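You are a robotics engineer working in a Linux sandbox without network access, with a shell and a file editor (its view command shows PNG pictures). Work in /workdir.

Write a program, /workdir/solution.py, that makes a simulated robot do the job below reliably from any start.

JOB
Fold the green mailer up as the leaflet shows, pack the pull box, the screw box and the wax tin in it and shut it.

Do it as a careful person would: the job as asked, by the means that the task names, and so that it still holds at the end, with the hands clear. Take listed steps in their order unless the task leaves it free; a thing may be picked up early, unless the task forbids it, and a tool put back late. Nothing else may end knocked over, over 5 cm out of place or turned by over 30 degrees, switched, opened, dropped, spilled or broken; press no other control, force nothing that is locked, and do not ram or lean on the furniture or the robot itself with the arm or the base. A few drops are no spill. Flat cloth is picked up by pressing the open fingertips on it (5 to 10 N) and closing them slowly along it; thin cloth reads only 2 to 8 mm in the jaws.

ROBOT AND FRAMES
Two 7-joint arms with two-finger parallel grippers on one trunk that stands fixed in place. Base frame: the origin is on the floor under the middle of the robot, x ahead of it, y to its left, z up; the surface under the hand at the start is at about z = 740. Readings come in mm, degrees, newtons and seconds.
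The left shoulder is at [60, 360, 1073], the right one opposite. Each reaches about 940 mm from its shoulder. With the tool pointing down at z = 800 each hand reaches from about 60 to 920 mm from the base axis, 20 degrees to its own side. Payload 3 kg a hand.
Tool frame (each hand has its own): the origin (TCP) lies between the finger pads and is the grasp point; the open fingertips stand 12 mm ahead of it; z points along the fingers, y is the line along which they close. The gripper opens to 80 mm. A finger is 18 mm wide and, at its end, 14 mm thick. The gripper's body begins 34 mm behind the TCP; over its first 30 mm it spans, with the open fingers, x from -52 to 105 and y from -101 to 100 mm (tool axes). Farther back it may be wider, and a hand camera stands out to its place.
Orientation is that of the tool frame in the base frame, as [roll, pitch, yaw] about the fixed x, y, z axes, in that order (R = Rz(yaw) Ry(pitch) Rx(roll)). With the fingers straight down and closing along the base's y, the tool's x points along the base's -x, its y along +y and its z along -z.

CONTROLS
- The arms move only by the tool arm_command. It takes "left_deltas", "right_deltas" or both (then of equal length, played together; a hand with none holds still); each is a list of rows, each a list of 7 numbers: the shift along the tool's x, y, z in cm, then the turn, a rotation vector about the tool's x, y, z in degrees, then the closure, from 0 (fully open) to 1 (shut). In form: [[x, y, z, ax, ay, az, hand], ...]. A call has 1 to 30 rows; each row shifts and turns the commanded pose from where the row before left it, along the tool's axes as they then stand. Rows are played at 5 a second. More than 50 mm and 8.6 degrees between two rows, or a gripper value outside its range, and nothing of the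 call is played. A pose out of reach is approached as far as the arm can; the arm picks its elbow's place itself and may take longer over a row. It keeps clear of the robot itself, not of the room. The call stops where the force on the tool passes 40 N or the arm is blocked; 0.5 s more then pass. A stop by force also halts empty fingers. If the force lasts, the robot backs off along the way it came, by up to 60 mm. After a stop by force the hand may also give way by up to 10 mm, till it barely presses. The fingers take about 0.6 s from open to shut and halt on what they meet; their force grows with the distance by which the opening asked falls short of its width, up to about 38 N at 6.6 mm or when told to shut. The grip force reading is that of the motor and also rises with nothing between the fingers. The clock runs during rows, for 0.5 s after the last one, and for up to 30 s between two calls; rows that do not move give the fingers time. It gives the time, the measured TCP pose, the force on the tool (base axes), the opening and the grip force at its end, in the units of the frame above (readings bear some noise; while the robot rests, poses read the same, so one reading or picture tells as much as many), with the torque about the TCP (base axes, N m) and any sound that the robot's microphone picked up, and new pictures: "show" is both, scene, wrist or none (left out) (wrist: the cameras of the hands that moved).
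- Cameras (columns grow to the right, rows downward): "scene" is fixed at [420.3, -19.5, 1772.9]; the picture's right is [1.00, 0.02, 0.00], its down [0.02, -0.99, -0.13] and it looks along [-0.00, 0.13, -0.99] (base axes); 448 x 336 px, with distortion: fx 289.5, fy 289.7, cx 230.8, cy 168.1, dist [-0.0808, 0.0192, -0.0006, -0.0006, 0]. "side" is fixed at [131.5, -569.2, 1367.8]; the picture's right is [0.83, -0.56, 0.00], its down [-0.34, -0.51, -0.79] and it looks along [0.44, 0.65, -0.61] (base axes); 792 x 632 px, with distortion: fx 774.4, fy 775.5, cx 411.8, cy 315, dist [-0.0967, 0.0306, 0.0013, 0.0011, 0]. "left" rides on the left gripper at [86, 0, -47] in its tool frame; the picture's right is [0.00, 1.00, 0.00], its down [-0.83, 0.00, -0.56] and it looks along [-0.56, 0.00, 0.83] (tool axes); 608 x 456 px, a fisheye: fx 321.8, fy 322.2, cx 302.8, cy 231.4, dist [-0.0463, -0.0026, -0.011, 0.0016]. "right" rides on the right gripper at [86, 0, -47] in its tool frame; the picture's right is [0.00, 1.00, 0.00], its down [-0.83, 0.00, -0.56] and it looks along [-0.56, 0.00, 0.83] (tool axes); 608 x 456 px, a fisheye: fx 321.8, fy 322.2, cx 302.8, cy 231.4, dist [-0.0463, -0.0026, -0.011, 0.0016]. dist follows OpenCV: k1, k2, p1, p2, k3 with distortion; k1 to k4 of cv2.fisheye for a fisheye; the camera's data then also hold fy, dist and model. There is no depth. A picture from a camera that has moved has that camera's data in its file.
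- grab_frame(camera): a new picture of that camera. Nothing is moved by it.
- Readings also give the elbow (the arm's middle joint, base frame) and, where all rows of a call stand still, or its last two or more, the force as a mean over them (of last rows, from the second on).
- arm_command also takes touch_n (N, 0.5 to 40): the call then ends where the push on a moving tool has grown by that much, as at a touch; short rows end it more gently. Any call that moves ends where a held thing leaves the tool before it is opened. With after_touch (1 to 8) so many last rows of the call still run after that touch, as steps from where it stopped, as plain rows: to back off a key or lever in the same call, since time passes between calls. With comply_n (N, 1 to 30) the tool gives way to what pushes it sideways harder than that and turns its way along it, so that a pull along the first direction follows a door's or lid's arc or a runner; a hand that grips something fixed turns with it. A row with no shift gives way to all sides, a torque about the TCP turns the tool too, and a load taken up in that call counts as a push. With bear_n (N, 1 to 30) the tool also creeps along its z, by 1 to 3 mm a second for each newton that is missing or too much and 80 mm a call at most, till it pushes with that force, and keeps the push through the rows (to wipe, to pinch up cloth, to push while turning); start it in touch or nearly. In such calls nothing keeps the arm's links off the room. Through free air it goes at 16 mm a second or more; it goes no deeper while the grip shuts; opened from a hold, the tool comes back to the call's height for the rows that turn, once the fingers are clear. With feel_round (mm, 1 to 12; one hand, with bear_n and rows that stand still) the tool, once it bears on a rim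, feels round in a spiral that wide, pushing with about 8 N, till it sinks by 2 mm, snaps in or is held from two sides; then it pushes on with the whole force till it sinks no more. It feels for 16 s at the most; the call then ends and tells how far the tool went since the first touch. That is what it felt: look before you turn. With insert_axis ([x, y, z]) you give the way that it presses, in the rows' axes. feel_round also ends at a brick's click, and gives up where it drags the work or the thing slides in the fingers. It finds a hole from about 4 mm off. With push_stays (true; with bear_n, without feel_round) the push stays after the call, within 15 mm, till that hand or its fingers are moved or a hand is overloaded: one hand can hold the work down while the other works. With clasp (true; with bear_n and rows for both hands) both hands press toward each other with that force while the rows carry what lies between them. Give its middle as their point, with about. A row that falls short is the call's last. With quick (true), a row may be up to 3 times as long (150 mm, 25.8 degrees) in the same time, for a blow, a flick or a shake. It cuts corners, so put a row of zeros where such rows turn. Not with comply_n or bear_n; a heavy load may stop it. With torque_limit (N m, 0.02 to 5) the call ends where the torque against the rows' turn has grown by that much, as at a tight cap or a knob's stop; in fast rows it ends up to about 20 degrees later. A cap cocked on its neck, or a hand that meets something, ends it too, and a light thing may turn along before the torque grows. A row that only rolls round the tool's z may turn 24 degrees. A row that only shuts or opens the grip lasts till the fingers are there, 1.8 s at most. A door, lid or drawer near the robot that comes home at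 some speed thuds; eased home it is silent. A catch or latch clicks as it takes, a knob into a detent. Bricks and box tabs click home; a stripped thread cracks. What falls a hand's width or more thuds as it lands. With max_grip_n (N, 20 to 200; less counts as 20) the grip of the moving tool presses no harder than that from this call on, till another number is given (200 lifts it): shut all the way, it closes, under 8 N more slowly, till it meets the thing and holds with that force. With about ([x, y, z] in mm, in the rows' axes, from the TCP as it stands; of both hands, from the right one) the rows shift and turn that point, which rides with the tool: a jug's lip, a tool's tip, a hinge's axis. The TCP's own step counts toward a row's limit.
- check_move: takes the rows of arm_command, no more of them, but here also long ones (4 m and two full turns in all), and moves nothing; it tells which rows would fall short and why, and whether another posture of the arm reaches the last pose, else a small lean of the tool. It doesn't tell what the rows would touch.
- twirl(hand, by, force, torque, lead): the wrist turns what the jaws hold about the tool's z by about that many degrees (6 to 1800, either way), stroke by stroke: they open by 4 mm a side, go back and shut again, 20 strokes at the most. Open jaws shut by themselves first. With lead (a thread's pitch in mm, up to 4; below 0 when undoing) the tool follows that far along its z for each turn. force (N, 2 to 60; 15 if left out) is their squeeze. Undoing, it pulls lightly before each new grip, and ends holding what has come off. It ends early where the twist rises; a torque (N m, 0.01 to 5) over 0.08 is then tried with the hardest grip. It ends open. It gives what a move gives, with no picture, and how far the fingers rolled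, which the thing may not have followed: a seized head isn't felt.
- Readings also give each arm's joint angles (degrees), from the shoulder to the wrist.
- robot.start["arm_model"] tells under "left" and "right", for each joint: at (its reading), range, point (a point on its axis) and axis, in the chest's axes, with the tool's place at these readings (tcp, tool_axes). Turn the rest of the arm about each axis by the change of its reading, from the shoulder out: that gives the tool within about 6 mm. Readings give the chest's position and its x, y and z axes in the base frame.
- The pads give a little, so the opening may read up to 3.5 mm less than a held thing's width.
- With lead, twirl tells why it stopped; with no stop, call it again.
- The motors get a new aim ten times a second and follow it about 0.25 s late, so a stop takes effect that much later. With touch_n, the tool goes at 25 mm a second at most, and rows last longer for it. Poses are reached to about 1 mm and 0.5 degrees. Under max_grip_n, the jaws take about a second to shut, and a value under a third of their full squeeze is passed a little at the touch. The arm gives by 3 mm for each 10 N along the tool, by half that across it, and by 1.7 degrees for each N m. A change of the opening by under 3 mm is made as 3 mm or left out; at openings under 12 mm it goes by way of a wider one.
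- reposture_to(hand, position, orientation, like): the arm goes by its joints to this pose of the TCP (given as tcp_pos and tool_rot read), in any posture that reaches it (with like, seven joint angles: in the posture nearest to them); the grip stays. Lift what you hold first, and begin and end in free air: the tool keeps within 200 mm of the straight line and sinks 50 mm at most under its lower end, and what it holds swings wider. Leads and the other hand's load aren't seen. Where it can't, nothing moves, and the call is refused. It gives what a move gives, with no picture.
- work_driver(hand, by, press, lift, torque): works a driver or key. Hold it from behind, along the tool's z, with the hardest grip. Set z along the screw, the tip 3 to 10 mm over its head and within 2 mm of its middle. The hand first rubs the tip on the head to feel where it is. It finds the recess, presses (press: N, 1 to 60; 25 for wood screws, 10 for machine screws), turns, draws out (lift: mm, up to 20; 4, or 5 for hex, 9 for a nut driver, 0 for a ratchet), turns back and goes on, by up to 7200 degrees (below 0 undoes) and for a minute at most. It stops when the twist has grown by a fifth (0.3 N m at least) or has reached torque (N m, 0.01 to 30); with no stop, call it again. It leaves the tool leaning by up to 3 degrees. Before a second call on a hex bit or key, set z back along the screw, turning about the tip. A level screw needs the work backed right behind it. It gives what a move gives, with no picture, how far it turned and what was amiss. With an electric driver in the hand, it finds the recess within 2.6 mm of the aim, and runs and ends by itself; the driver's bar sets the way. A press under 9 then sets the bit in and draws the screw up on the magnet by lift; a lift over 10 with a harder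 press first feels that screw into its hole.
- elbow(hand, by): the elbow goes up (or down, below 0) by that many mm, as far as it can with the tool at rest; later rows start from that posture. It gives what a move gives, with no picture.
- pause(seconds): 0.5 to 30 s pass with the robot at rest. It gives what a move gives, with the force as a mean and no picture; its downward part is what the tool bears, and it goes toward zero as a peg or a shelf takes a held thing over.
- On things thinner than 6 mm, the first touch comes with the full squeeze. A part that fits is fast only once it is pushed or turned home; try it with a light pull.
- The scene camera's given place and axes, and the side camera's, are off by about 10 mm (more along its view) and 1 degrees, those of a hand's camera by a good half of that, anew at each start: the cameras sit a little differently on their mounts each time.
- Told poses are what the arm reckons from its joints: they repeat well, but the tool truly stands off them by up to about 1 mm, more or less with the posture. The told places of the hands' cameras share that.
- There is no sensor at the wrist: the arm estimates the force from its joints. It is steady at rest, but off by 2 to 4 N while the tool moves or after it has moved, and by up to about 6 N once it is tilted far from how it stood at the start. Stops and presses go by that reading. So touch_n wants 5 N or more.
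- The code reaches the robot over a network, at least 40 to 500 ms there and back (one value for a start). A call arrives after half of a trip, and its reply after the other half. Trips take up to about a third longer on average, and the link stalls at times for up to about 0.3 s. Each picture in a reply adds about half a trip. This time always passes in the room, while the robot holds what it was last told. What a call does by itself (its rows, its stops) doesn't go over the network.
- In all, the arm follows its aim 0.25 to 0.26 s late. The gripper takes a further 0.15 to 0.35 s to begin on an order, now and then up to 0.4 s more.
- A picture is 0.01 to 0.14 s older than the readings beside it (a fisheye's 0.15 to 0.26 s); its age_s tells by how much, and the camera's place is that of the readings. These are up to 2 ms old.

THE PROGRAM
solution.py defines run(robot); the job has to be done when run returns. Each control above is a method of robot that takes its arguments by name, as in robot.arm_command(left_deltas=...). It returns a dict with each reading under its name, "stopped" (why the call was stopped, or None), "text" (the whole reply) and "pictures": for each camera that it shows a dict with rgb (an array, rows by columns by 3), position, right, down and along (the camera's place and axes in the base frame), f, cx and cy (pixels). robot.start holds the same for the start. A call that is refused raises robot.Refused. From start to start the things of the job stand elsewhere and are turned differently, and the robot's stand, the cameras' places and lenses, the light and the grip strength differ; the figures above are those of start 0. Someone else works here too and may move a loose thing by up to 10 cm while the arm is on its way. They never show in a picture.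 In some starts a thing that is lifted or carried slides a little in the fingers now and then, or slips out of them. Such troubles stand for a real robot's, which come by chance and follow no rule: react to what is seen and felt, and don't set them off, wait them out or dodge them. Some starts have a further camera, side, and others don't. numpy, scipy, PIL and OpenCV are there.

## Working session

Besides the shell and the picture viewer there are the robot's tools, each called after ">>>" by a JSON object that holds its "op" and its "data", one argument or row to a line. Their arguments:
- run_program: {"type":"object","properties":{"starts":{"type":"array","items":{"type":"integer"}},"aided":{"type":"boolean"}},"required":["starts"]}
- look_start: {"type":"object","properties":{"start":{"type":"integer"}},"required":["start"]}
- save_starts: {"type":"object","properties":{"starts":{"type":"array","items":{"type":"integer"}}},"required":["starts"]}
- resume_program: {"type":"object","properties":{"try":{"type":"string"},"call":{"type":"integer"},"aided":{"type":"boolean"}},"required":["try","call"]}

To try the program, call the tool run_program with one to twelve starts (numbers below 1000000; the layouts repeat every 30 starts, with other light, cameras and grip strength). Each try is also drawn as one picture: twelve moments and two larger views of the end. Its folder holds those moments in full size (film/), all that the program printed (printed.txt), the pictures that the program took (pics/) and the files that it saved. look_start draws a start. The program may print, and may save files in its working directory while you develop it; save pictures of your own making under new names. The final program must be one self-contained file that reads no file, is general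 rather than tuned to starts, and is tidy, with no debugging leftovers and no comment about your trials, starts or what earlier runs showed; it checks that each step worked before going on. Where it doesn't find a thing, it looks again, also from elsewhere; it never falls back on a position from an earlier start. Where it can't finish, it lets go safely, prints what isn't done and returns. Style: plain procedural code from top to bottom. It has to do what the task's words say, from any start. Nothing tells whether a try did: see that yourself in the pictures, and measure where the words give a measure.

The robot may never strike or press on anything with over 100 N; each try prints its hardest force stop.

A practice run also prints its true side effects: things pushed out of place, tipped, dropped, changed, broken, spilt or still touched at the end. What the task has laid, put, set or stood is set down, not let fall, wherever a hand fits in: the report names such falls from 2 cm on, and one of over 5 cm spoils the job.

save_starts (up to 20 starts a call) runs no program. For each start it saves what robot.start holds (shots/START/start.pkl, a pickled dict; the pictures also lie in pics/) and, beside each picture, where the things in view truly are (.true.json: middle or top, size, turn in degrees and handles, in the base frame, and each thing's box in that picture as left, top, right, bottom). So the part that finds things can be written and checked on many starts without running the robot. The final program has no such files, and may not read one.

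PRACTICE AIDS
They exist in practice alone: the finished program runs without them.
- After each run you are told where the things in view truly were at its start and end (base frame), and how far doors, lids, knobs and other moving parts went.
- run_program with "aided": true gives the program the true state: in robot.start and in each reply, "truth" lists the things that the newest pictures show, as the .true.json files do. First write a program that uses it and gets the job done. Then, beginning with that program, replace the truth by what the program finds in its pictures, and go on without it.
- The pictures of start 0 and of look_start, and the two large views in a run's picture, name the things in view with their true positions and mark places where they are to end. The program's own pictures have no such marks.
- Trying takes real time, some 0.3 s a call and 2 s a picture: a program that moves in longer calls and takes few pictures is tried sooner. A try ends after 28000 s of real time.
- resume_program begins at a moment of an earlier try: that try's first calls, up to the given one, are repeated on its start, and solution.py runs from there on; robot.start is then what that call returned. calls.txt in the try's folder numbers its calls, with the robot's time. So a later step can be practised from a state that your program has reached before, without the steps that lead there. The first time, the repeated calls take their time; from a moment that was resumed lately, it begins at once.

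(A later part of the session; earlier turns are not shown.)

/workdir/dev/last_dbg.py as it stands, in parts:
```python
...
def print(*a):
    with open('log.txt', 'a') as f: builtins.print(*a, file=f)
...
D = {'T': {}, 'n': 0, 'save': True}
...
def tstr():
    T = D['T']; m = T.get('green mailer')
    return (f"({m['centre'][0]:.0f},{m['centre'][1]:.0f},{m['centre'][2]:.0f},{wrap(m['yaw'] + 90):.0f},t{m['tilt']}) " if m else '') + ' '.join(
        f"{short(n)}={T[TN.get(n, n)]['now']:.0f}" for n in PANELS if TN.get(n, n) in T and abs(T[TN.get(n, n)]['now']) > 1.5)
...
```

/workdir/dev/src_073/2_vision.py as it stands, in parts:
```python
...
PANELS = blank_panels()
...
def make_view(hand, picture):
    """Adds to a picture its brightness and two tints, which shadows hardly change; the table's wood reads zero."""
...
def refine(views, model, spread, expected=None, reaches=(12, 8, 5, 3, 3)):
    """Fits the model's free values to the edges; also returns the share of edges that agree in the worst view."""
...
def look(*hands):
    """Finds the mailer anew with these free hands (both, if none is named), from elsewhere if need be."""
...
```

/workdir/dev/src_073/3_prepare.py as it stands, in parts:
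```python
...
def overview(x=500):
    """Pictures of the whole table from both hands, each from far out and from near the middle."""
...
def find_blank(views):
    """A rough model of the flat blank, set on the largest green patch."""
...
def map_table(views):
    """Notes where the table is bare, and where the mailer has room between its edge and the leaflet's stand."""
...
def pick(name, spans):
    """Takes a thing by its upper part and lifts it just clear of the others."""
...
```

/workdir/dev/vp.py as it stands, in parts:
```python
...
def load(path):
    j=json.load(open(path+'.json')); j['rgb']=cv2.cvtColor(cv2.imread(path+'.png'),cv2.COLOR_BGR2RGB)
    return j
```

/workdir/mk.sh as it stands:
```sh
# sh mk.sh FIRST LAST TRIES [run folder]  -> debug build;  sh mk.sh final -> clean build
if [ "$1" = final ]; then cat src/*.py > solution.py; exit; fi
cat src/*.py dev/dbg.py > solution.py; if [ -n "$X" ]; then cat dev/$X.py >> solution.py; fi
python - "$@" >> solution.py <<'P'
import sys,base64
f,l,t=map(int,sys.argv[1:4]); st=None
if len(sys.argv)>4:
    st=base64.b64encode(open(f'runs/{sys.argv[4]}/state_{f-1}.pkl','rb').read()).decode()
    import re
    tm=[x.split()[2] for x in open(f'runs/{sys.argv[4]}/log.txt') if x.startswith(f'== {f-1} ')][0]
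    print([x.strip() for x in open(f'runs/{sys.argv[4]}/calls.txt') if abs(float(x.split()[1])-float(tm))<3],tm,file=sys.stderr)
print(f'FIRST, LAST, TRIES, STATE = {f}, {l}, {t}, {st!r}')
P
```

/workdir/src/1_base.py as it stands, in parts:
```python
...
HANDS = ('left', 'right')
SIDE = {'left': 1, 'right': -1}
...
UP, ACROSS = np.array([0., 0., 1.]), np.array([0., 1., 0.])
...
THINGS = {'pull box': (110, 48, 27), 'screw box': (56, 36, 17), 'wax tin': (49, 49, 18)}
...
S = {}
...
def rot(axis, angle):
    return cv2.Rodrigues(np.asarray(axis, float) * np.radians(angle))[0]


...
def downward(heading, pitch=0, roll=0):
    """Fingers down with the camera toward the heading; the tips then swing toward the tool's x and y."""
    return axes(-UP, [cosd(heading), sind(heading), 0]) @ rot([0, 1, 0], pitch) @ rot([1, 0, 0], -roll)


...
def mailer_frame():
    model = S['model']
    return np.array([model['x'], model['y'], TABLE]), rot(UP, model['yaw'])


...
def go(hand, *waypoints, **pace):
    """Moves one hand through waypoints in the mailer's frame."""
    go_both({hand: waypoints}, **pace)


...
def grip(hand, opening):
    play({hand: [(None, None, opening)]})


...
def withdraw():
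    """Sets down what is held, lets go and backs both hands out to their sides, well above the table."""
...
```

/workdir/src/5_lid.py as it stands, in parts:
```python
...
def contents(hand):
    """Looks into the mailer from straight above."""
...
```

View /workdir/view/a.png

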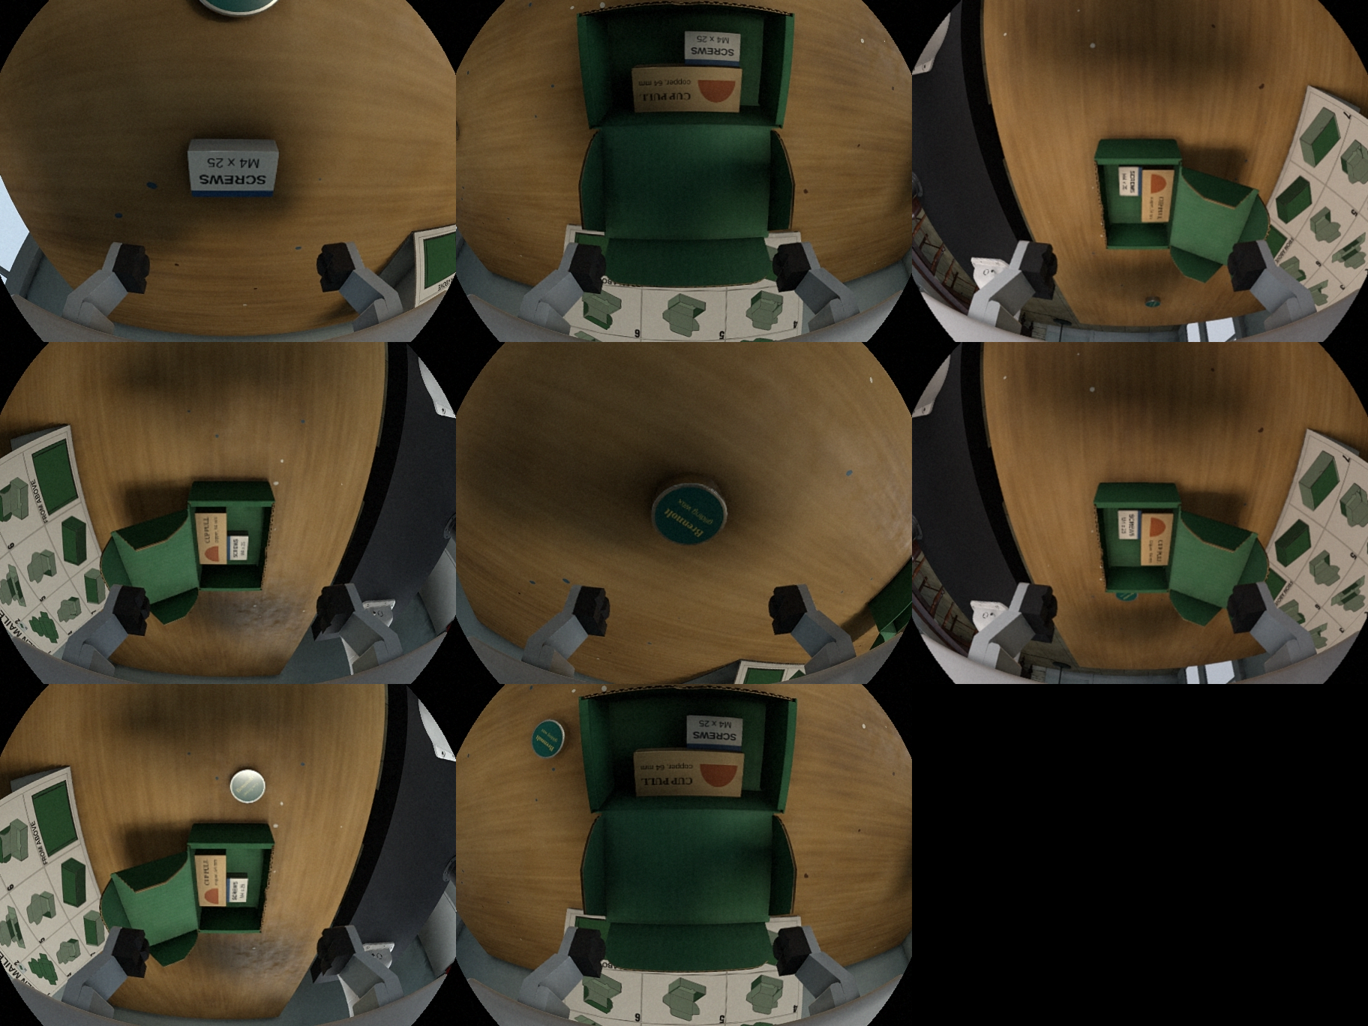

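```bash
cd /workdir; for d in runs/06[4-9]* runs/07* runs/08*; do if grep -q "Could not" $d/printed.txt 2>/dev/null; then echo "== $d"; grep "Could not" $d/printed.txt | cut -c1-150 | uniq -c; fi; done; ls runs/080_start99/pics/*.png | tail -70 | xargs -n1 basename | tr '\n' ' '
```

```text
== runs/064_start11
      1 Could not pack the pull box: the fingers missed the pull box
      1 Could not pack the wax tin: stopped in row 9 (right hand): the held thing left the tool; the commanded pose is now the measured one
== runs/064_start12
      1 Could not pack the screw box: the fingers missed the screw box
== runs/064_start14
      1 Could not pack the wax tin: stopped in row 4 (right hand): the held thing left the tool; the commanded pose is now the measured one
== runs/064_start25
      1 Could not pack the pull box: the fingers missed the pull box
== runs/064_start5
      1 Could not clear the space round it: stopped in row 8 (right hand): the held thing left the tool; the commanded pose is now the measured one
      1 Could not pack the wax tin: stopped in row 8 (right hand): the held thing left the tool; the commanded pose is now the measured one
== runs/065_start30
      1 Could not pack the wax tin: the fingers missed the wax tin
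== runs/065_start32
      1 Could not pack the pull box: stopped in row 12 (left hand): the held thing left the tool; the commanded pose is now the measured one
== runs/065_start34
      1 Could not clear the space round it: the fingers missed the wax tin
== runs/065_start46
      8 Could not clear the space round it: the pull box does not keep its place
== runs/065_start47
      1 Could not clear the space round it: stopped in row 5 (right hand): the force on the tool changed by as much as was asked; the commanded pose now lies 
      1 Could not raise the back wall: out of reach
      2 Could not raise the back wall: the mailer does not look as it should
== runs/065_start48
      1 Could not pack the screw box: stopped in row 17 (right hand): the held thing left the tool; the commanded pose is now the measured one
      7 Could not pack the screw box: stopped in row 6 (right hand): the force on the tool changed by as much as was asked; the commanded pose now lies on the
== runs/065_start59
      1 Could not clear the space round it: stopped in row 4 (right hand): the held thing left the tool; the commanded pose is now the measured one
      1 Could not pack the wax tin: stopped in row 18 (right hand): the held thing left the tool; the commanded pose is now the measured one
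      7 Could not pack the wax tin: stopped in row 6 (right hand): the force on the tool changed by as much as was asked; the commanded pose now lies on the r
== runs/066_start47
      1 Could not clear the space round it: stopped in row 9 (right hand): the held thing left the tool; the commanded pose is now the measured one
== runs/067_start47
      1 Could not raise the back wall: out of reach
      1 Could not raise the back wall: the mailer does not look as it should
== runs/068_start13
      1 Could not pack the pull box: forced drop
      1 Could not pack the screw box: forced drop
      1 Could not pack the wax tin: forced drop
      1 Could not pack the wax tin: out of reach
== runs/069_start46
      1 Could not raise the front wall: stopped in row 9 (left hand): the force on the tool passed its limit at 40 N (the readings are from after the stop); t
      1 Could not pack the pull box: stopped in row 5 (left hand): the force on the tool changed by as much as was asked; the commanded pose now lies on the r
== runs/069_start47
      3 Could not raise the back wall: out of reach
== runs/069_start48
      1 Could not clear the space round it: stopped in row 6 (left hand): the held thing left the tool; the commanded pose is now the measured one
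      3 Could not raise the back wall: out of reach
== runs/069_start59
      1 Could not raise the back wall: stopped in row 15 (right hand): the force on the tool passed its limit at 40 N (the readings are from after the stop); 
      2 Could not raise the back wall: the mailer does not look as it should
== runs/070_start59
      1 Could not pack the wax tin: the fingers missed the wax tin
      1 Could not pack the wax tin: stopped in row 9 (right hand): the held thing left the tool; the commanded pose is now the measured one
== runs/072_start13
      1 Could not pack the pull box: forced drop
      1 Could not pack the screw box: forced drop
      1 Could not pack the wax tin: forced drop
== runs/073_start63
      1 Could not raise the back wall: stopped in row 11 (right hand): the force on the tool passed its limit at 40 N (the readings are from after the stop); 
      2 Could not raise the back wall: the mailer does not look as it should
== runs/073_start67
      1 Could not clear the space round it: stopped in row 8 (right hand): the held thing left the tool; the commanded pose is now the measured one
      1 Could not clear the space round it: the fingers missed the screw box
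== runs/073_start68
      1 Could not clear the space round it: stopped in row 5 (left hand): the force on the tool changed by as much as was asked; the commanded pose now lies o
      1 Could not raise the front wall: stopped in row 9 (left hand): the force on the tool passed its limit at 40 N (the readings are from after the stop); t
== runs/073_start69
      1 Could not raise the back wall: stopped in row 11 (right hand): the force on the tool passed its limit at 40 N (the readings are from after the stop); 
      2 Could not raise the back wall: the mailer does not look as it should
== runs/073_start72
      1 Could not raise the back wall: stopped in row 3 (left hand): the force on the tool passed its limit at 40 N (the readings are from after the stop); th
== runs/073_start74
      1 Could not pack the pull box: stopped in row 7 (left hand): the held thing left the tool; the commanded pose is now the measured one
      1 Could not pack the pull box: stopped in row 4 (left hand): the held thing left the tool; the commanded pose is now the measured one
      1 Could not pack the wax tin: the wax tin is not seen inside
      1 Could not pack the wax tin: the wax tin is nowhere to be seen
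== runs/074_start63
      1 Could not clear the space round it: the fingers missed the screw box
== runs/079_start59
      1 Could not clear the space round it: stopped in row 6 (left hand): the held thing left the tool; the commanded pose is now the measured one
== runs/079_start72
      1 Could not clear the space round it: the fingers missed the wax tin
== runs/080_start104
      1 Could not pack the pull box: the fingers missed the pull box
== runs/080_start107
      1 Could not pack the screw box: the fingers missed the screw box
== runs/080_start83
      1 Could not pack the screw box: the fingers missed the screw box
== runs/080_start98
      1 Could not clear the space round it: the fingers missed the pull box
== runs/080_start99
      1 Could not pack the wax tin: stopped in row 16 (right hand): the held thing left the tool; the commanded pose is now the measured one
      1 Could not pack the wax tin: stopped in row 19 (right hand): the held thing left the tool; the commanded pose is now the measured one
      6 Could not pack the wax tin: the wax tin is nowhere to be seen
589_left.png 590_right.png 594_left.png 595_right.png 599_left.png 600_right.png 604_left.png 605_right.png 609_left.png 610_right.png 617_left.png 618_right.png 623_right.png 628_left.png 629_right.png 633_left.png 634_right.png 638_left.png 639_right.png 643_left.png 644_right.png 648_left.png 649_right.png 653_left.png 654_right.png 662_left.png 663_right.png 667_right.png 672_left.png 673_right.png 677_left.png 678_right.png 682_left.png 683_right.png 687_left.png 688_right.png 692_left.png 693_right.png 697_left.png 698_right.png 706_left.png 707_right.png 711_right.png 716_left.png 717_right.png 721_left.png 722_right.png 726_left.png 727_right.png 731_left.png 732_right.png 736_left.png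 737_right.png 741_left.png 742_right.png 750_left.png 751_right.png 755_right.png 760_left.png 761_right.png 765_left.png 766_right.png 770_left.png 771_right.png 775_left.png 776_right.png 780_left.png 781_right.png 785_left.png 786_right.png 
```

```bash
cd /workdir; cp solution.py dev/solution_080.py; rm -rf dev/src_080; cp -r src dev/src_080; for r in 065_start48 065_start59; do ls runs/$r/*.pkl | grep state | tr '\n' ' '; echo; grep -n "left the tool" runs/$r/log.txt | cut -c1-120; done; cat dev/x5.py dev/x6.py | head -60
```

```text
def bend_front_wall():
    R = downward(180, -28)
    def push(angle):
        return touch([-56.5 - 46 * cosd(angle), -45, 1.5 + 46 * sind(angle)], [-sind(angle), 0, -cosd(angle)], R, opening=50)
    def F(tag): print('  FF', tag, S['reading']['left_force'], S['reading']['left_torque'], S['reading']['right_force'], lag('left'), {short(n): D['T'][TN.get(n, n)]['now'] for n in ('front', 'left front ear', 'right front ear', 'left outer wall', 'right outer wall') if TN.get(n, n) in D['T']})
    look()
    start = S['model']['front'] - 16
    ready('left', [11, 150, 260], downward(180, 7), 80)
    go('left', ([11, 98, 113], None, None), ([11, 98, 23], None, None))
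    go('left', ([11, 98, 9.5], None, None), step=1.5); F('pin')
    ready('right', [-130, -90, 250], R, 50)
    go('right', ([-150, -45, 100], R, None), ([-150, -45, 60], R, None), push(start))
    go('right', *map(push, np.linspace(start, 120, 10)), step=10); F(120)
    for a in range(124, 159, 2):
        go('right', push(a), step=4); F(a)
    from PIL import Image
    for cam in ('side', 'left', 'right'):
        try: Image.fromarray(S['robot'].grab_frame(camera=cam)['pictures'][cam]['rgb']).save(f'now_{cam}.png')
        except S['robot'].Refused: pass
STEPS[4] = ('raise the front wall', bend_front_wall, ())
_go = go
def go(hand, *w, **k):
    if hand == 'right' and len(w) == 1 and k.get('step') == 1.2:
        _go(hand, floor_raised(10, 45), step=15)
        return _go(hand, floor_raised(0, 55, -4), step=16)
    if hand == 'left' and k.get('step') == 1.5 and np.allclose(w[0][0], [11, 98, 9.5]):
        return _go(hand, ([11, 98, 5], None, None), step=1)
    if hand == 'right' and k.get('step') == 1.7:
        return _go(hand, *w, step=8)
    return _go(hand, *w, **k)ls: cannot access 'runs/065_start48/*.pkl': No such file or directory
grep: runs/065_start48/log.txt: No such file or directory
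ls: cannot access 'runs/065_start59/*.pkl': No such file or directory
grep: runs/065_start59/log.txt: No such file or directory
```

```bash
cd /workdir; cat dev/vp.py; ls runs/064_start13/*.pkl | grep state | tr '\n' ' '; cat runs/065_start48/pics/007_left.json; echo; ls runs/065_start48/pics/*.png | xargs -n1 basename | tr '\n' ' '; echo;  ls runs/065_start59/pics/*.png | xargs -n1 basename | tr '\n' ' '
```

```text
"""load a saved run picture as a view"""
import json, numpy as np, cv2
def load(path):
    j=json.load(open(path+'.json')); j['rgb']=cv2.cvtColor(cv2.imread(path+'.png'),cv2.COLOR_BGR2RGB)
    return j
runs/064_start13/state_0.pkl runs/064_start13/state_1.pkl runs/064_start13/state_10.pkl runs/064_start13/state_11.pkl runs/064_start13/state_12.pkl runs/064_start13/state_13.pkl runs/064_start13/state_14.pkl runs/064_start13/state_2.pkl runs/064_start13/state_3.pkl runs/064_start13/state_4.pkl runs/064_start13/state_5.pkl runs/064_start13/state_6.pkl runs/064_start13/state_7.pkl runs/064_start13/state_8.pkl runs/064_start13/state_9.pkl 
000_left.png 000_right.png 000_scene.png 000_side.png 008_left.png 009_right.png 014_left.png 015_right.png 021_left.png 026_left.png 034_right.png 039_right.png 049_right.png 061_right.png 069_right.png 081_right.png 088_left.png 100_left.png 109_left.png 110_right.png 124_left.png 125_right.png 185_left.png 186_right.png 209_left.png 210_right.png 221_left.png 268_left.png 269_right.png 281_right.png 324_left.png 325_right.png 352_left.png 353_right.png 380_left.png 381_right.png 408_left.png 409_right.png 415_left.png 428_left.png 433_left.png 434_right.png 438_left.png 446_left.png 451_left.png 452_right.png 458_right.png 474_left.png 475_right.png 479_right.png 484_left.png 485_right.png 489_left.png 490_right.png 496_right.png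 508_left.png 509_right.png 514_right.png 526_left.png 527_right.png 533_right.png 545_left.png 546_right.png 551_right.png 563_left.png 564_right.png 569_right.png 582_left.png 583_right.png 588_right.png 600_left.png 601_right.png 606_right.png 
000_left.png 000_right.png 000_scene.png 000_side.png 008_left.png 009_right.png 014_left.png 015_right.png 021_left.png 026_left.png 033_right.png 039_right.png 050_right.png 070_right.png 083_right.png 090_right.png 102_right.png 109_left.png 121_left.png 129_left.png 130_right.png 145_left.png 146_right.png 204_left.png 205_right.png 228_left.png 229_right.png 240_left.png 287_left.png 288_right.png 300_right.png 343_left.png 344_right.png 371_left.png 372_right.png 399_left.png 400_right.png 427_left.png 428_right.png 434_left.png 447_left.png 452_left.png 453_right.png 457_left.png 465_left.png 470_left.png 471_right.png 477_right.png 490_right.png 495_left.png 496_right.png 502_right.png 519_left.png 520_right.png 524_right.png 529_left.png 530_right.png 534_left.png 535_right.png 539_left.png 540_right.png 544_left.png 545_right.png 552_right.png 564_left.png 565_right.png 571_right.png 583_left.png 584_right.png 591_right.png 603_left.png 604_right.png 610_right.png 622_left.png 623_right.png 629_right.png 642_left.png 643_right.png 649_right.png 661_left.png 662_right.png 668_right.png cat: runs/065_start48/pics/007_left.json: No such file or directory
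```

```bash
cd /workdir; cat runs/065_start48/pics/008_left.json; echo; cat > dev/restate.py <<'P'
"""python dev/restate.py RUN STEP : rebuild state_STEP.pkl of a final-build run from its survey pictures"""
import sys, glob, pickle, os
sys.path.insert(0,'dev')
from vp import load
import numpy as np
src=''.join(open(f).read() for f in sorted(glob.glob('src/*.py'))); G={}; exec(src,G); globals().update(G)
runname, step = sys.argv[1], int(sys.argv[2])
fs=sorted(f[:-4] for f in glob.glob(f'runs/{runname}/pics/*.png') if '000_' not in f)[:8]
def V(f):
    p=load(f); p.setdefault('f',p.get('fx')); return make_view(f.split('_')[-1],p)
views=[V(f) for f in fs]
S['model']=dict.fromkeys(['x','y','yaw',*PANELS,*((h,k) for h in HANDS for k in range(6))],0.0)
S['model']=find_blank(views[2:4])
mounts={(h,k):4 if k<3 else .6 for h in HANDS for k in range(6)}
m,q=refine(views[2:],S['model'],{'x':30,'y':30,'yaw':10,**mounts},reaches=(24,24,16,8,5,3,3)); S['model']=m
map_table(views[:4]); print(q,S['work'],[round(m[k],1) for k in mounts])
st=pickle.load(open(f'runs/064_start13/state_{step}.pkl','rb'))
st['model'].update({k:m[k] for k in mounts}); st['model'].update(x=S['work'],y=0,yaw=0)
st.update({k:S[k] for k in ('table','work','flat','crease','stand')}); st['things']=dict.fromkeys(THINGS); del st['aim']
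pickle.dump(st,open(f'runs/{runname}/state_{step}.pkl','wb')); open(f'runs/{runname}/log.txt','a').write(f'== {step} 0\n')
P
python dev/restate.py 065_start48 11; python dev/restate.py 065_start59 12; python - <<'P'
import re
for r,a,b in (('065_start48',455,475),('065_start59',500,522)):
    L=open(f'/workdir/runs/{r}/calls.txt').read().splitlines(); print(r,len(L)); print('; '.join(L[a-15:b]))
P
```

```text
{"position": [500.8, 516.1, 1097.4], "right": [1.0, 0.0032, 0.0024], "down": [0.0014, -0.8265, 0.563], "along": [0.0038, -0.563, -0.8265], "f": 321.8, "cx": 302.8, "cy": 231.4, "fy": 322.2, "dist": [-0.0463, -0.0026, -0.011, 0.0016], "model": "fisheye", "age_s": 0.164}
1.0036496350364963 450 [np.float64(1.4), np.float64(4.4), np.float64(0.8), np.float64(0.2), np.float64(-0.3), np.float64(0.5), np.float64(0.9), np.float64(0.6), np.float64(-2.6), np.float64(-0.2), np.float64(-0.2), np.float64(0.2)]
1.0034129692832765 450 [np.float64(4.4), np.float64(-3.2), np.float64(2.7), np.float64(0.2), np.float64(0.1), np.float64(0.2), np.float64(-0.8), np.float64(-0.6), np.float64(-1.3), np.float64(0.1), np.float64(0.0), np.float64(-0.1)]
065_start48 559
441 1001.8 s arm_command; 442 1002.9 s pause; 443 1003.0 s grab_frame; 444 1004.8 s arm_command; 445 1006.5 s arm_command; 446 1008.1 s pause; 447 1009.0 s arm_command; 448 1010.7 s arm_command; 449 1011.9 s arm_command; 450 1013.7 s arm_command; 451 1015.3 s arm_command; 452 1016.6 s reposture_to; 453 1019.3 s reposture_to; 454 1020.4 s pause; 455 1020.5 s grab_frame; 456 1020.7 s grab_frame; 457 1022.5 s reposture_to; 458 1025.1 s reposture_to; 459 1026.9 s arm_command; 460 1028.0 s pause; 461 1028.1 s grab_frame; 462 1029.9 s arm_command; 463 1031.7 s arm_command; 464 1033.3 s pause; 465 1034.2 s arm_command; 466 1035.8 s arm_command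; 467 1037.0 s arm_command; 468 1038.9 s arm_command; 469 1040.5 s arm_command; 470 1041.8 s reposture_to; 471 1044.4 s reposture_to; 472 1045.5 s pause; 473 1045.6 s grab_frame; 474 1045.8 s grab_frame; 475 1047.4 s reposture_to
065_start59 617
486 1136.7 s reposture_to; 487 1137.9 s pause; 488 1138.2 s grab_frame; 489 1138.6 s grab_frame; 490 1142.8 s reposture_to; 491 1144.4 s reposture_to; 492 1145.8 s arm_command; 493 1147.7 s arm_command; 494 1149.0 s pause; 495 1149.2 s grab_frame; 496 1151.3 s arm_command; 497 1153.2 s arm_command; 498 1155.0 s pause; 499 1156.4 s arm_command; 500 1158.1 s arm_command; 501 1159.5 s arm_command; 502 1161.5 s arm_command; 503 1163.4 s arm_command; 504 1165.0 s reposture_to; 505 1167.2 s reposture_to; 506 1168.5 s pause; 507 1168.7 s grab_frame; 508 1169.1 s grab_frame; 509 1171.1 s reposture_to; 510 1173.2 s reposture_to; 511 1174.5 s arm_command; 512 1176.5 s arm_command; 513 1177.8 s pause; 514 1178.0 s grab_frame; 515 1180.1 s arm_command; 516 1182.1 s arm_command; 517 1183.8 s pause; 518 1185.2 s arm_command; 519 1187.0 s arm_command; 520 1188.3 s arm_command; 521 1190.3 s arm_command; 522 1192.3 s arm_command
```

```bash
cd /workdir; sed -n 415,445p runs/065_start48/calls.txt | tr '\n' ';'; echo; sed -n 455,486p runs/065_start59/calls.txt | tr '\n' ';'; cat > dev/x7.py <<'P'

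_pack = pack
def pack(*a):
    if not D.get('w'): D['w'] = 1; withdraw()
    return _pack(*a)
STEPS = [(t, pack if s is _pack else s, a) for t, s, a in STEPS]
P
```

```text
415 962.2 s arm_command;416 963.7 s arm_command;417 965.6 s arm_command;418 967.6 s reposture_to;419 969.9 s reposture_to;420 971.5 s arm_command;421 972.6 s pause;422 972.9 s grab_frame;423 973.1 s grab_frame;424 975.5 s reposture_to;425 978.5 s arm_command;426 979.7 s pause;427 979.8 s grab_frame;428 980.9 s reposture_to;429 982.1 s arm_command;430 985.3 s reposture_to;431 986.4 s pause;432 986.5 s grab_frame;433 986.7 s grab_frame;434 989.2 s reposture_to;435 990.9 s reposture_to;436 992.0 s pause;437 992.2 s grab_frame;438 992.4 s grab_frame;439 997.1 s reposture_to;440 1000.0 s reposture_to;441 1001.8 s arm_command;442 1002.9 s pause;443 1003.0 s grab_frame;444 1004.8 s arm_command;445 1006.5 s arm_command;
455 1089.6 s arm_command;456 1091.0 s arm_command;457 1092.6 s arm_command;458 1094.7 s arm_command;459 1096.2 s reposture_to;460 1099.0 s reposture_to;461 1100.7 s arm_command;462 1102.0 s pause;463 1102.2 s grab_frame;464 1102.6 s grab_frame;465 1104.5 s reposture_to;466 1107.8 s arm_command;467 1109.0 s pause;468 1109.3 s grab_frame;469 1110.7 s reposture_to;470 1112.1 s arm_command;471 1115.4 s reposture_to;472 1116.6 s pause;473 1116.9 s grab_frame;474 1117.3 s grab_frame;475 1119.4 s reposture_to;476 1121.4 s reposture_to;477 1122.7 s pause;478 1122.9 s grab_frame;479 1123.3 s grab_frame;480 1128.0 s reposture_to;481 1130.4 s reposture_to;482 1131.7 s pause;483 1132.0 s grab_frame;484 1132.4 s grab_frame;485 1134.6 s reposture_to;486 1136.7 s reposture_to;
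```

```bash
cd /workdir; X=x7 sh mk.sh 12 14 3 065_start48 2>&1 | cut -c1-100
```

```text
['1 1.3 s arm_command', '2 2.5 s arm_command'] 0
```

>>> {"op": "resume_program", "data": {
  "try": "065_start48",
  "call": 419
}}

```text
start 48: the program ran to its end; ended at 1245 s after 152 calls; force stops 0; side effects: none; picture: runs/081_start48/film.png
truly, at the start (base frame, mm): green mailer middle [487.0, -60.0, 741.0], turned -120.0 degrees; pull box middle [536.0, 219.0, 753.0], turned 54.0 degrees; green mailer inside top [490.0, -62.0, 743.0], turned -120.0 degrees; screw box middle [462.0, -362.0, 748.0], turned -108.0 degrees; wax tin middle [537.0, -336.0, 749.0], turned -61.0 degrees; green mailer right inner wall middle [393.0, -222.0, 741.0], turned to 0.0 degrees (shut 90.0, open 0.0); green mailer right back ear middle [503.0, -201.0, 741.0], turned to 0.0 degrees (shut 90.0, open 0.0); green mailer right wall top middle [409.0, -194.0, 741.0], turned to 0.0 degrees (shut 90.0, open 0.0); green mailer right outer wall middle [425.0, -166.0, 741.0], turned to -0.0 degrees (shut 90.0, open 0.0); green mailer right lid wing middle [583.0, -235.0, 741.0], turned to 0.0 degrees (shut 90.0, open 0.0); green mailer left front ear middle [471.0, 82.0, 741.0], turned to -0.0 degrees (shut 90.0, open 0.0); green mailer right front ear middle [356.0, -116.0, 741.0], turned to -0.0 degrees (shut 90.0, open 0.0); green mailer left outer wall middle [549.0, 47.0, 741.0], turned to -0.0 degrees (shut 90.0, open 0.0); green mailer left wall top middle [565.0, 75.0, 741.0], turned to 0.0 degrees (shut 90.0, open 0.0); green mailer back wall middle [561.0, -103.0, 741.0], turned to -0.0 degrees (shut 90.0, open 0.0); green mailer left inner wall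 middle [581.0, 103.0, 741.0], turned to 0.0 degrees (shut 90.0, open 0.0)
truly, at the end (base frame, mm): green mailer middle [447.0, -2.0, 741.0], turned -89.0 degrees; pull box middle [477.0, -2.0, 756.0], turned -90.0 degrees; green mailer inside top [451.0, -2.0, 743.0], turned -89.0 degrees; screw box middle [435.0, 25.0, 751.0], turned -90.0 degrees; green mailer right wall top middle [448.0, -92.0, 800.0], turned to 92.6 degrees (shut 90.0, open 0.0); green mailer left wall top middle [446.0, 88.0, 801.0], turned to 88.4 degrees (shut 90.0, open 0.0); green mailer right outer wall middle [448.0, -96.0, 771.0], turned to 89.5 degrees (shut 90.0, open 0.0); green mailer left outer wall middle [446.0, 91.0, 771.0], turned to 89.5 degrees (shut 90.0, open 0.0); green mailer right lid wing middle [448.0, -85.0, 776.0], turned to 89.0 degrees (shut 90.0, open 0.0); green mailer right inner wall middle [448.0, -89.0, 771.0], turned to 86.7 degrees (shut 90.0, open 0.0); green mailer right front ear middle [416.0, -93.0, 770.0], turned to 89.5 degrees (shut 90.0, open 0.0); green mailer right back ear middle [479.0, -92.0, 769.0], turned to 89.5 degrees (shut 90.0, open 0.0); green mailer left inner wall middle [446.0, 84.0, 772.0], turned to 90.9 degrees (shut 90.0, open 0.0); green mailer left lid wing middle [447.0, 80.0, 777.0], turned to 89.0 degrees (shut 90.0, open 0.0); green mailer left back ear middle [477.0, 88.0, 769.0], turned to 89.5 degrees (shut 90.0, open 0.0); green mailer left front ear middle [414.0, 87.0, 770.0], turned to 89.5 degrees (shut 90.0, open 0.0)
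truly, parts that move: green mailer right inner wall turns from 90 (shut) to 0 (open) degrees: 0 at the start, -0.1 to 109.2 on the way, 86.7 at the end; green mailer right back ear turns from 90 (shut) to 0 (open) degrees: 0 at the start, -0.3 to 147.5 on the way, 89.5 at the end; green mailer right wall top turns from 90 (shut) to 0 (open) degrees: 0 at the start, -0.2 to 98.1 on the way, 92.6 at the end; green mailer right outer wall turns from 90 (shut) to 0 (open) degrees: -0 at the start, -2.3 to 90.4 on the way, 89.5 at the end; green mailer right lid wing turns from 90 (shut) to 0 (open) degrees: 0 at the start, 0 to 148.6 on the way, 89 at the end; green mailer left front ear turns from 90 (shut) to 0 (open) degrees: -0 at the start, -43.8 to 144.7 on the way, 89.5 at the end; green mailer right front ear turns from 90 (shut) to 0 (open) degrees: -0 at the start, -43.8 to 144.2 on the way, 89.5 at the end; green mailer left outer wall turns from 90 (shut) to 0 (open) degrees: -0 at the start, -0 to 90.5 on the way, 89.5 at the end
ok
```

```bash
cd /workdir; grep -n "spot\|Could\|contents" runs/081_start48/log.txt | cut -c1-170 | head; X=x7 sh mk.sh 13 14 3 065_start59 2>&1 | cut -c1-100
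```

```text
2:  988 contents:1182 r(55.6,-1.1,215.6) w80.0 F1 
3:  989 contents:1183 r(55.4,-0.9,215.4) w80.0 F1 
5:  contents 5927 {}
7:  spot v106 screw box [ 434.8 -157.4  268. ] [0.26, 0.84, 0.36, 0.89] | None
19:  spot v109 screw box [ 433.8 -157.3  268. ] [0.86] | None
29:  1062 contents:1181 r(-25.3,26.8,214.8) w61.3 F2 
30:  1063 contents:1182 r(55.0,0.5,213.9) w80.0 F2 
31:  1064 contents:1183 r(54.7,0.6,214.1) w80.0 F1 
33:  contents 7958 {}
44:  1102 contents:1182 r(54.9,-0.0,215.0) w80.0 F2 
['1 0.9 s arm_command', '2 2.1 s arm_command'] 0
```

>>> {"op": "resume_program", "data": {
  "try": "065_start59",
  "call": 460
}}

```text
start 59: the program ran to its end; ended at 1352 s after 123 calls; force stops 0; side effects: none; picture: runs/082_start59/film.png
truly, at the start (base frame, mm): green mailer middle [427.0, -127.0, 741.0], turned -77.0 degrees; pull box middle [527.0, 225.0, 753.0], turned 112.0 degrees; green mailer inside top [431.0, -126.0, 743.0], turned -77.0 degrees; screw box middle [464.0, -397.0, 748.0], turned -86.0 degrees; wax tin middle [531.0, -396.0, 749.0], turned -80.0 degrees; green mailer left back ear middle [485.0, 4.0, 741.0], turned to 0.0 degrees (shut 90.0, open 0.0); green mailer right inner wall middle [468.0, -311.0, 741.0], turned to 0.0 degrees (shut 90.0, open 0.0); green mailer left wall top middle [393.0, 25.0, 741.0], turned to 0.0 degrees (shut 90.0, open 0.0); green mailer left inner wall middle [386.0, 57.0, 741.0], turned to 0.0 degrees (shut 90.0, open 0.0); green mailer left lid wing middle [572.0, 11.0, 741.0], turned to 0.0 degrees (shut 90.0, open 0.0); green mailer left outer wall middle [400.0, -7.0, 741.0], turned to -0.0 degrees (shut 90.0, open 0.0); green mailer right wall top middle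 [461.0, -279.0, 741.0], turned to 0.0 degrees (shut 90.0, open 0.0); green mailer right outer wall middle [454.0, -247.0, 741.0], turned to -0.0 degrees (shut 90.0, open 0.0); green mailer right front ear middle [369.0, -257.0, 741.0], turned to -0.0 degrees (shut 90.0, open 0.0); green mailer back wall middle [511.0, -108.0, 741.0], turned to -0.0 degrees (shut 90.0, open 0.0); green mailer lid middle [593.0, -90.0, 741.0], turned to -0.0 degrees (shut 90.0, open 0.0)
truly, at the end (base frame, mm): green mailer middle [449.0, -1.0, 741.0], turned -89.0 degrees; pull box middle [479.0, -1.0, 756.0], turned 90.0 degrees; green mailer inside top [453.0, -1.0, 743.0], turned -89.0 degrees; screw box middle [435.0, 26.0, 751.0], turned -90.0 degrees; wax tin middle [430.0, -31.0, 752.0], turned -147.0 degrees; green mailer right wall top middle [450.0, -91.0, 800.0], turned to 92.8 degrees (shut 90.0, open 0.0); green mailer left wall top middle [448.0, 89.0, 801.0], turned to 89.3 degrees (shut 90.0, open 0.0); green mailer right outer wall middle [450.0, -95.0, 771.0], turned to 89.5 degrees (shut 90.0, open 0.0); green mailer left outer wall middle [448.0, 92.0, 771.0], turned to 89.5 degrees (shut 90.0, open 0.0); green mailer right lid wing middle [450.0, -84.0, 776.0], turned to 89.0 degrees (shut 90.0, open 0.0); green mailer right inner wall middle [450.0, -88.0, 771.0], turned to 86.5 degrees (shut 90.0, open 0.0); green mailer right front ear middle [418.0, -92.0, 770.0], turned to 89.5 degrees (shut 90.0, open 0.0); green mailer right back ear middle [481.0, -91.0, 769.0], turned to 89.5 degrees (shut 90.0, open 0.0); green mailer left lid wing middle [449.0, 81.0, 777.0], turned to 89.0 degrees (shut 90.0, open 0.0); green mailer left inner wall middle [448.0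, 85.0, 772.0], turned to 90.0 degrees (shut 90.0, open 0.0); green mailer left back ear middle [479.0, 89.0, 769.0], turned to 89.5 degrees (shut 90.0, open 0.0)
truly, parts that move: green mailer left back ear turns from 90 (shut) to 0 (open) degrees: 0 at the start, 0 to 135.9 on the way, 89.5 at the end; green mailer right inner wall turns from 90 (shut) to 0 (open) degrees: 0 at the start, -1.1 to 102.3 on the way, 86.5 at the end; green mailer left wall top turns from 90 (shut) to 0 (open) degrees: 0 at the start, 0 to 98 on the way, 89.3 at the end; green mailer left inner wall turns from 90 (shut) to 0 (open) degrees: 0 at the start, 0 to 109.1 on the way, 90 at the end; green mailer left lid wing turns from 90 (shut) to 0 (open) degrees: 0 at the start, 0 to 149.2 on the way, 89 at the end; green mailer left outer wall turns from 90 (shut) to 0 (open) degrees: -0 at the start, -0 to 90.5 on the way, 89.5 at the end; green mailer right wall top turns from 90 (shut) to 0 (open) degrees: 0 at the start, -1.1 to 98 on the way, 92.8 at the end; green mailer right outer wall turns from 90 (shut) to 0 (open) degrees: -0 at the start, -1.9 to 90.4 on the way, 89.5 at the end
ok
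```

```bash
cd /workdir; cat > dev/x8.py <<'P'

import os
VS = __VS__
def drop_at(name, span, V):
    hand = pick(name, [span])[0]
    L, B, H = THINGS[name]; s = SIDE[hand]
    R = rot(ACROSS, -10) @ downward(90 * s) if name == 'pull box' else downward(180)
    u = 0 if name == 'pull box' else -18
    beside = (125 + L / 2) * s
    S['things'][name] = None
    try:
        go(hand, ([u, 1.15 * beside, H + 25], R, None), ([u, beside, H + 76], R, None), ([u, V * s, H + 76], R, None), step=25)
        grip(hand, span + 10)
    except Setback as p: print('X', p)
    withdraw()
    look()
    o, T = mailer_frame(); t = D['T'].get(name)
    builtins.print(name, V, t and ((T.T @ (np.array(t['centre']) - o)).round().tolist(), t['yaw'], t['tilt']), tstr()[:24])
    return hand
def drops():
    look()
    for (name, span), V in zip((('pull box', 48), ('screw box', 56), ('wax tin', 49)), VS):
        if V: 
            try: drop_at(name, span, V)
            except Setback as p: builtins.print('fail', name, p); withdraw()
    overview(500); contents('right')
STEPS[10] = ('drops', drops, ())
P
cat > dev/mk8.sh <<'P'
sed "s/__VS__/$1/" dev/x8.py > dev/x8_.py; X=x8_ sh mk.sh 10 10 1 064_start13 2>/dev/null
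P
sh dev/mk8.sh "(110, 104, 104)"
```

```text
(no output)
```

>>> {"op": "resume_program", "data": {
  "try": "064_start13",
  "call": 358,
  "aided": true
}}

```text
start 13: the program ran to its end; ended at 1084 s after 89 calls; force stops 0; side effects: screw box was dropped, not set down; wax tin was dropped, not set down; pull box was let fall 3 cm into its place; screw box was let fall 6 cm into its place; wax tin was let fall 6 cm into its place; picture: runs/083_start13/film.png
truly, at the start (base frame, mm): green mailer middle [383.0, -53.0, 741.0], turned -120.0 degrees; pull box middle [515.0, 230.0, 753.0], turned 38.0 degrees; green mailer inside top [387.0, -54.0, 743.0], turned -120.0 degrees; screw box middle [454.0, -373.0, 748.0], turned -109.0 degrees; wax tin middle [529.0, -337.0, 749.0], turned -79.0 degrees; green mailer left inner wall middle [477.0, 111.0, 741.0], turned to 0.0 degrees (shut 90.0, open 0.0); green mailer left wall top middle [461.0, 83.0, 741.0], turned to 0.0 degrees (shut 90.0, open 0.0); green mailer right lid wing middle [480.0, -228.0, 741.0], turned to 0.0 degrees (shut 90.0, open 0.0); green mailer left outer wall middle [445.0, 54.0, 741.0], turned to -0.0 degrees (shut 90.0, open 0.0); green mailer left back ear middle [514.0, 5.0, 741.0], turned to 0.0 degrees (shut 90.0, open 0.0); green mailer tuck flap middle [601.0, -178.0, 741.0], turned to -0.0 degrees (shut 90.0, open 0.0); green mailer left front ear middle [367.0, 89.0, 741.0], turned to -0.0 degrees (shut 90.0, open 0.0); green mailer lid middle [531.0, -137.0, 741.0], turned to -0.0 degrees (shut 90.0, open 0.0); green mailer left lid wing middle [584.0, -48.0, 741.0], turned to 0.0 degrees (shut 90.0, open 0.0); green mailer right back ear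 middle [400.0, -194.0, 741.0], turned to 0.0 degrees (shut 90.0, open 0.0); green mailer back wall middle [458.0, -95.0, 741.0], turned to -0.0 degrees (shut 90.0, open 0.0)
truly, at the end (base frame, mm): 
truly, parts that move: green mailer left inner wall turns from 90 (shut) to 0 (open) degrees: 0 at the start, 0 to 109.7 on the way, 87.3 at the end; green mailer left wall top turns from 90 (shut) to 0 (open) degrees: 0 at the start, 0 to 98 on the way, 92 at the end; green mailer right lid wing turns from 90 (shut) to 0 (open) degrees: 0 at the start, 0 to 148.3 on the way, 88.5 at the end; green mailer left outer wall turns from 90 (shut) to 0 (open) degrees: -0 at the start, -0 to 90.5 on the way, 89.5 at the end; green mailer left back ear turns from 90 (shut) to 0 (open) degrees: 0 at the start, -0.1 to 136.5 on the way, 89.5 at the end; green mailer tuck flap turns from 90 (shut) to 0 (open) degrees: -0 at the start, -0 to 109.2 on the way, 60.2 at the end; green mailer left front ear turns from 90 (shut) to 0 (open) degrees: -0 at the start, -45.4 to 144.6 on the way, 89.5 at the end; green mailer lid turns from 90 (shut) to 0 (open) degrees: -0 at the start, -108.1 to 8.6 on the way, -59.4 at the end
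pull box 110 ([3.0, 119.0, 51.0], -90.0, 51) (447,0,741,0,t0) LBE=90 
screw box 104 ([-14.0, -146.0, 8.0], 94.0, 180) (447,0,741,0,t0) LFE=90 
wax tin 104 ([-19.0, -103.0, 86.0], -109.0, 0) (447,0,741,0,t0) front=9
ok
```

```bash
cd /workdir; cat > dev/last.py <<'P'
import sys,glob
from PIL import Image
fs=sorted(glob.glob(f'runs/{sys.argv[1]}/pics/*t.png')); idx=[int(a) for a in sys.argv[2:]]
W=Image.new('RGB',(608*2,456*((len(idx)+1)//2)))
for i,k in enumerate(idx): W.paste(Image.open(fs[k]),(608*(i%2),456*(i//2))); print(fs[k])
W.save('view/a.png')
P
python dev/last.py 083_start13 -7 -6 -4 -1
```

```text
runs/083_start13/pics/485_left.png
runs/083_start13/pics/486_right.png
runs/083_start13/pics/494_right.png
runs/083_start13/pics/503_right.png
```

View /workdir/view/a.png

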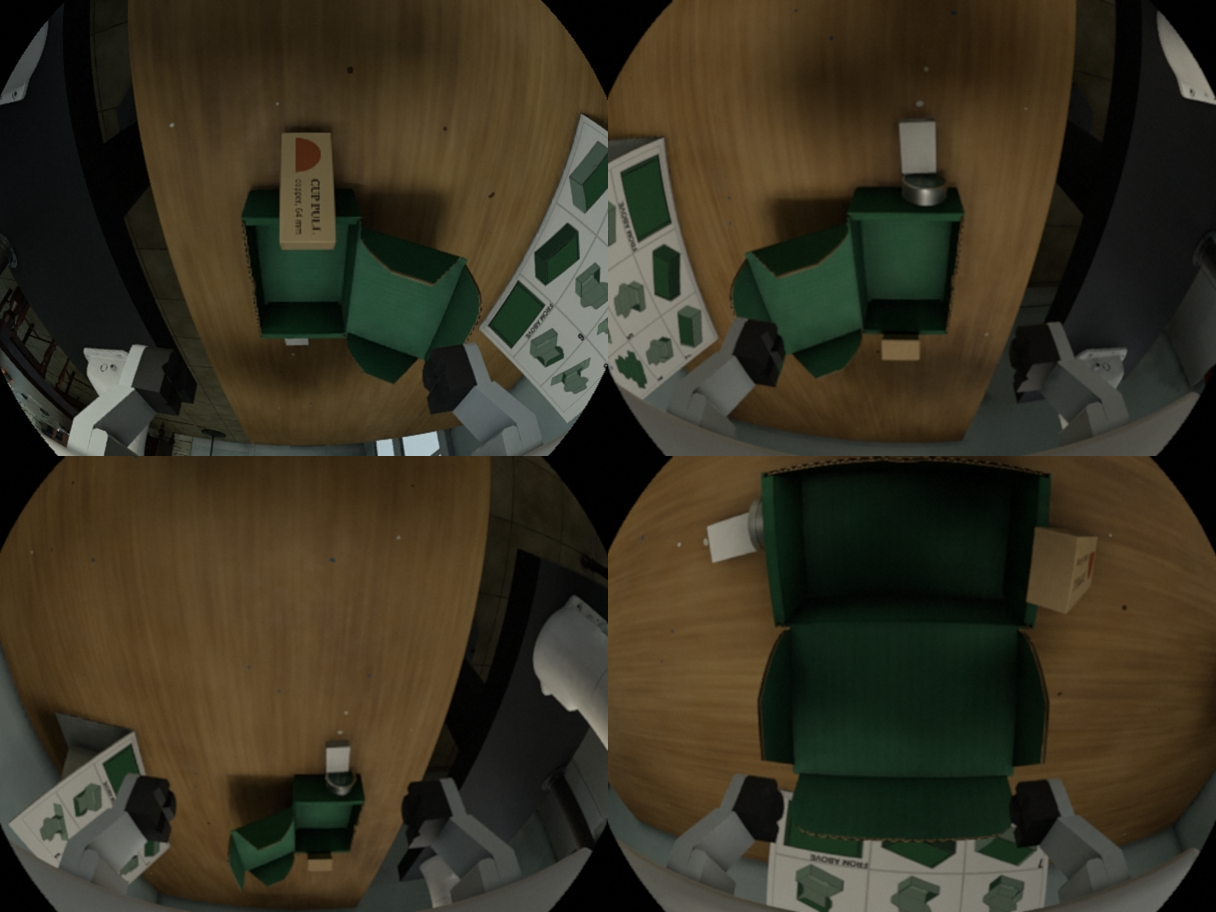

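```bash
cd /workdir; sh mk.sh 0 14 3; df -h /workdir | tail -1
```

```text
/dev/vda        252G  5.9G   76G   8% /
```

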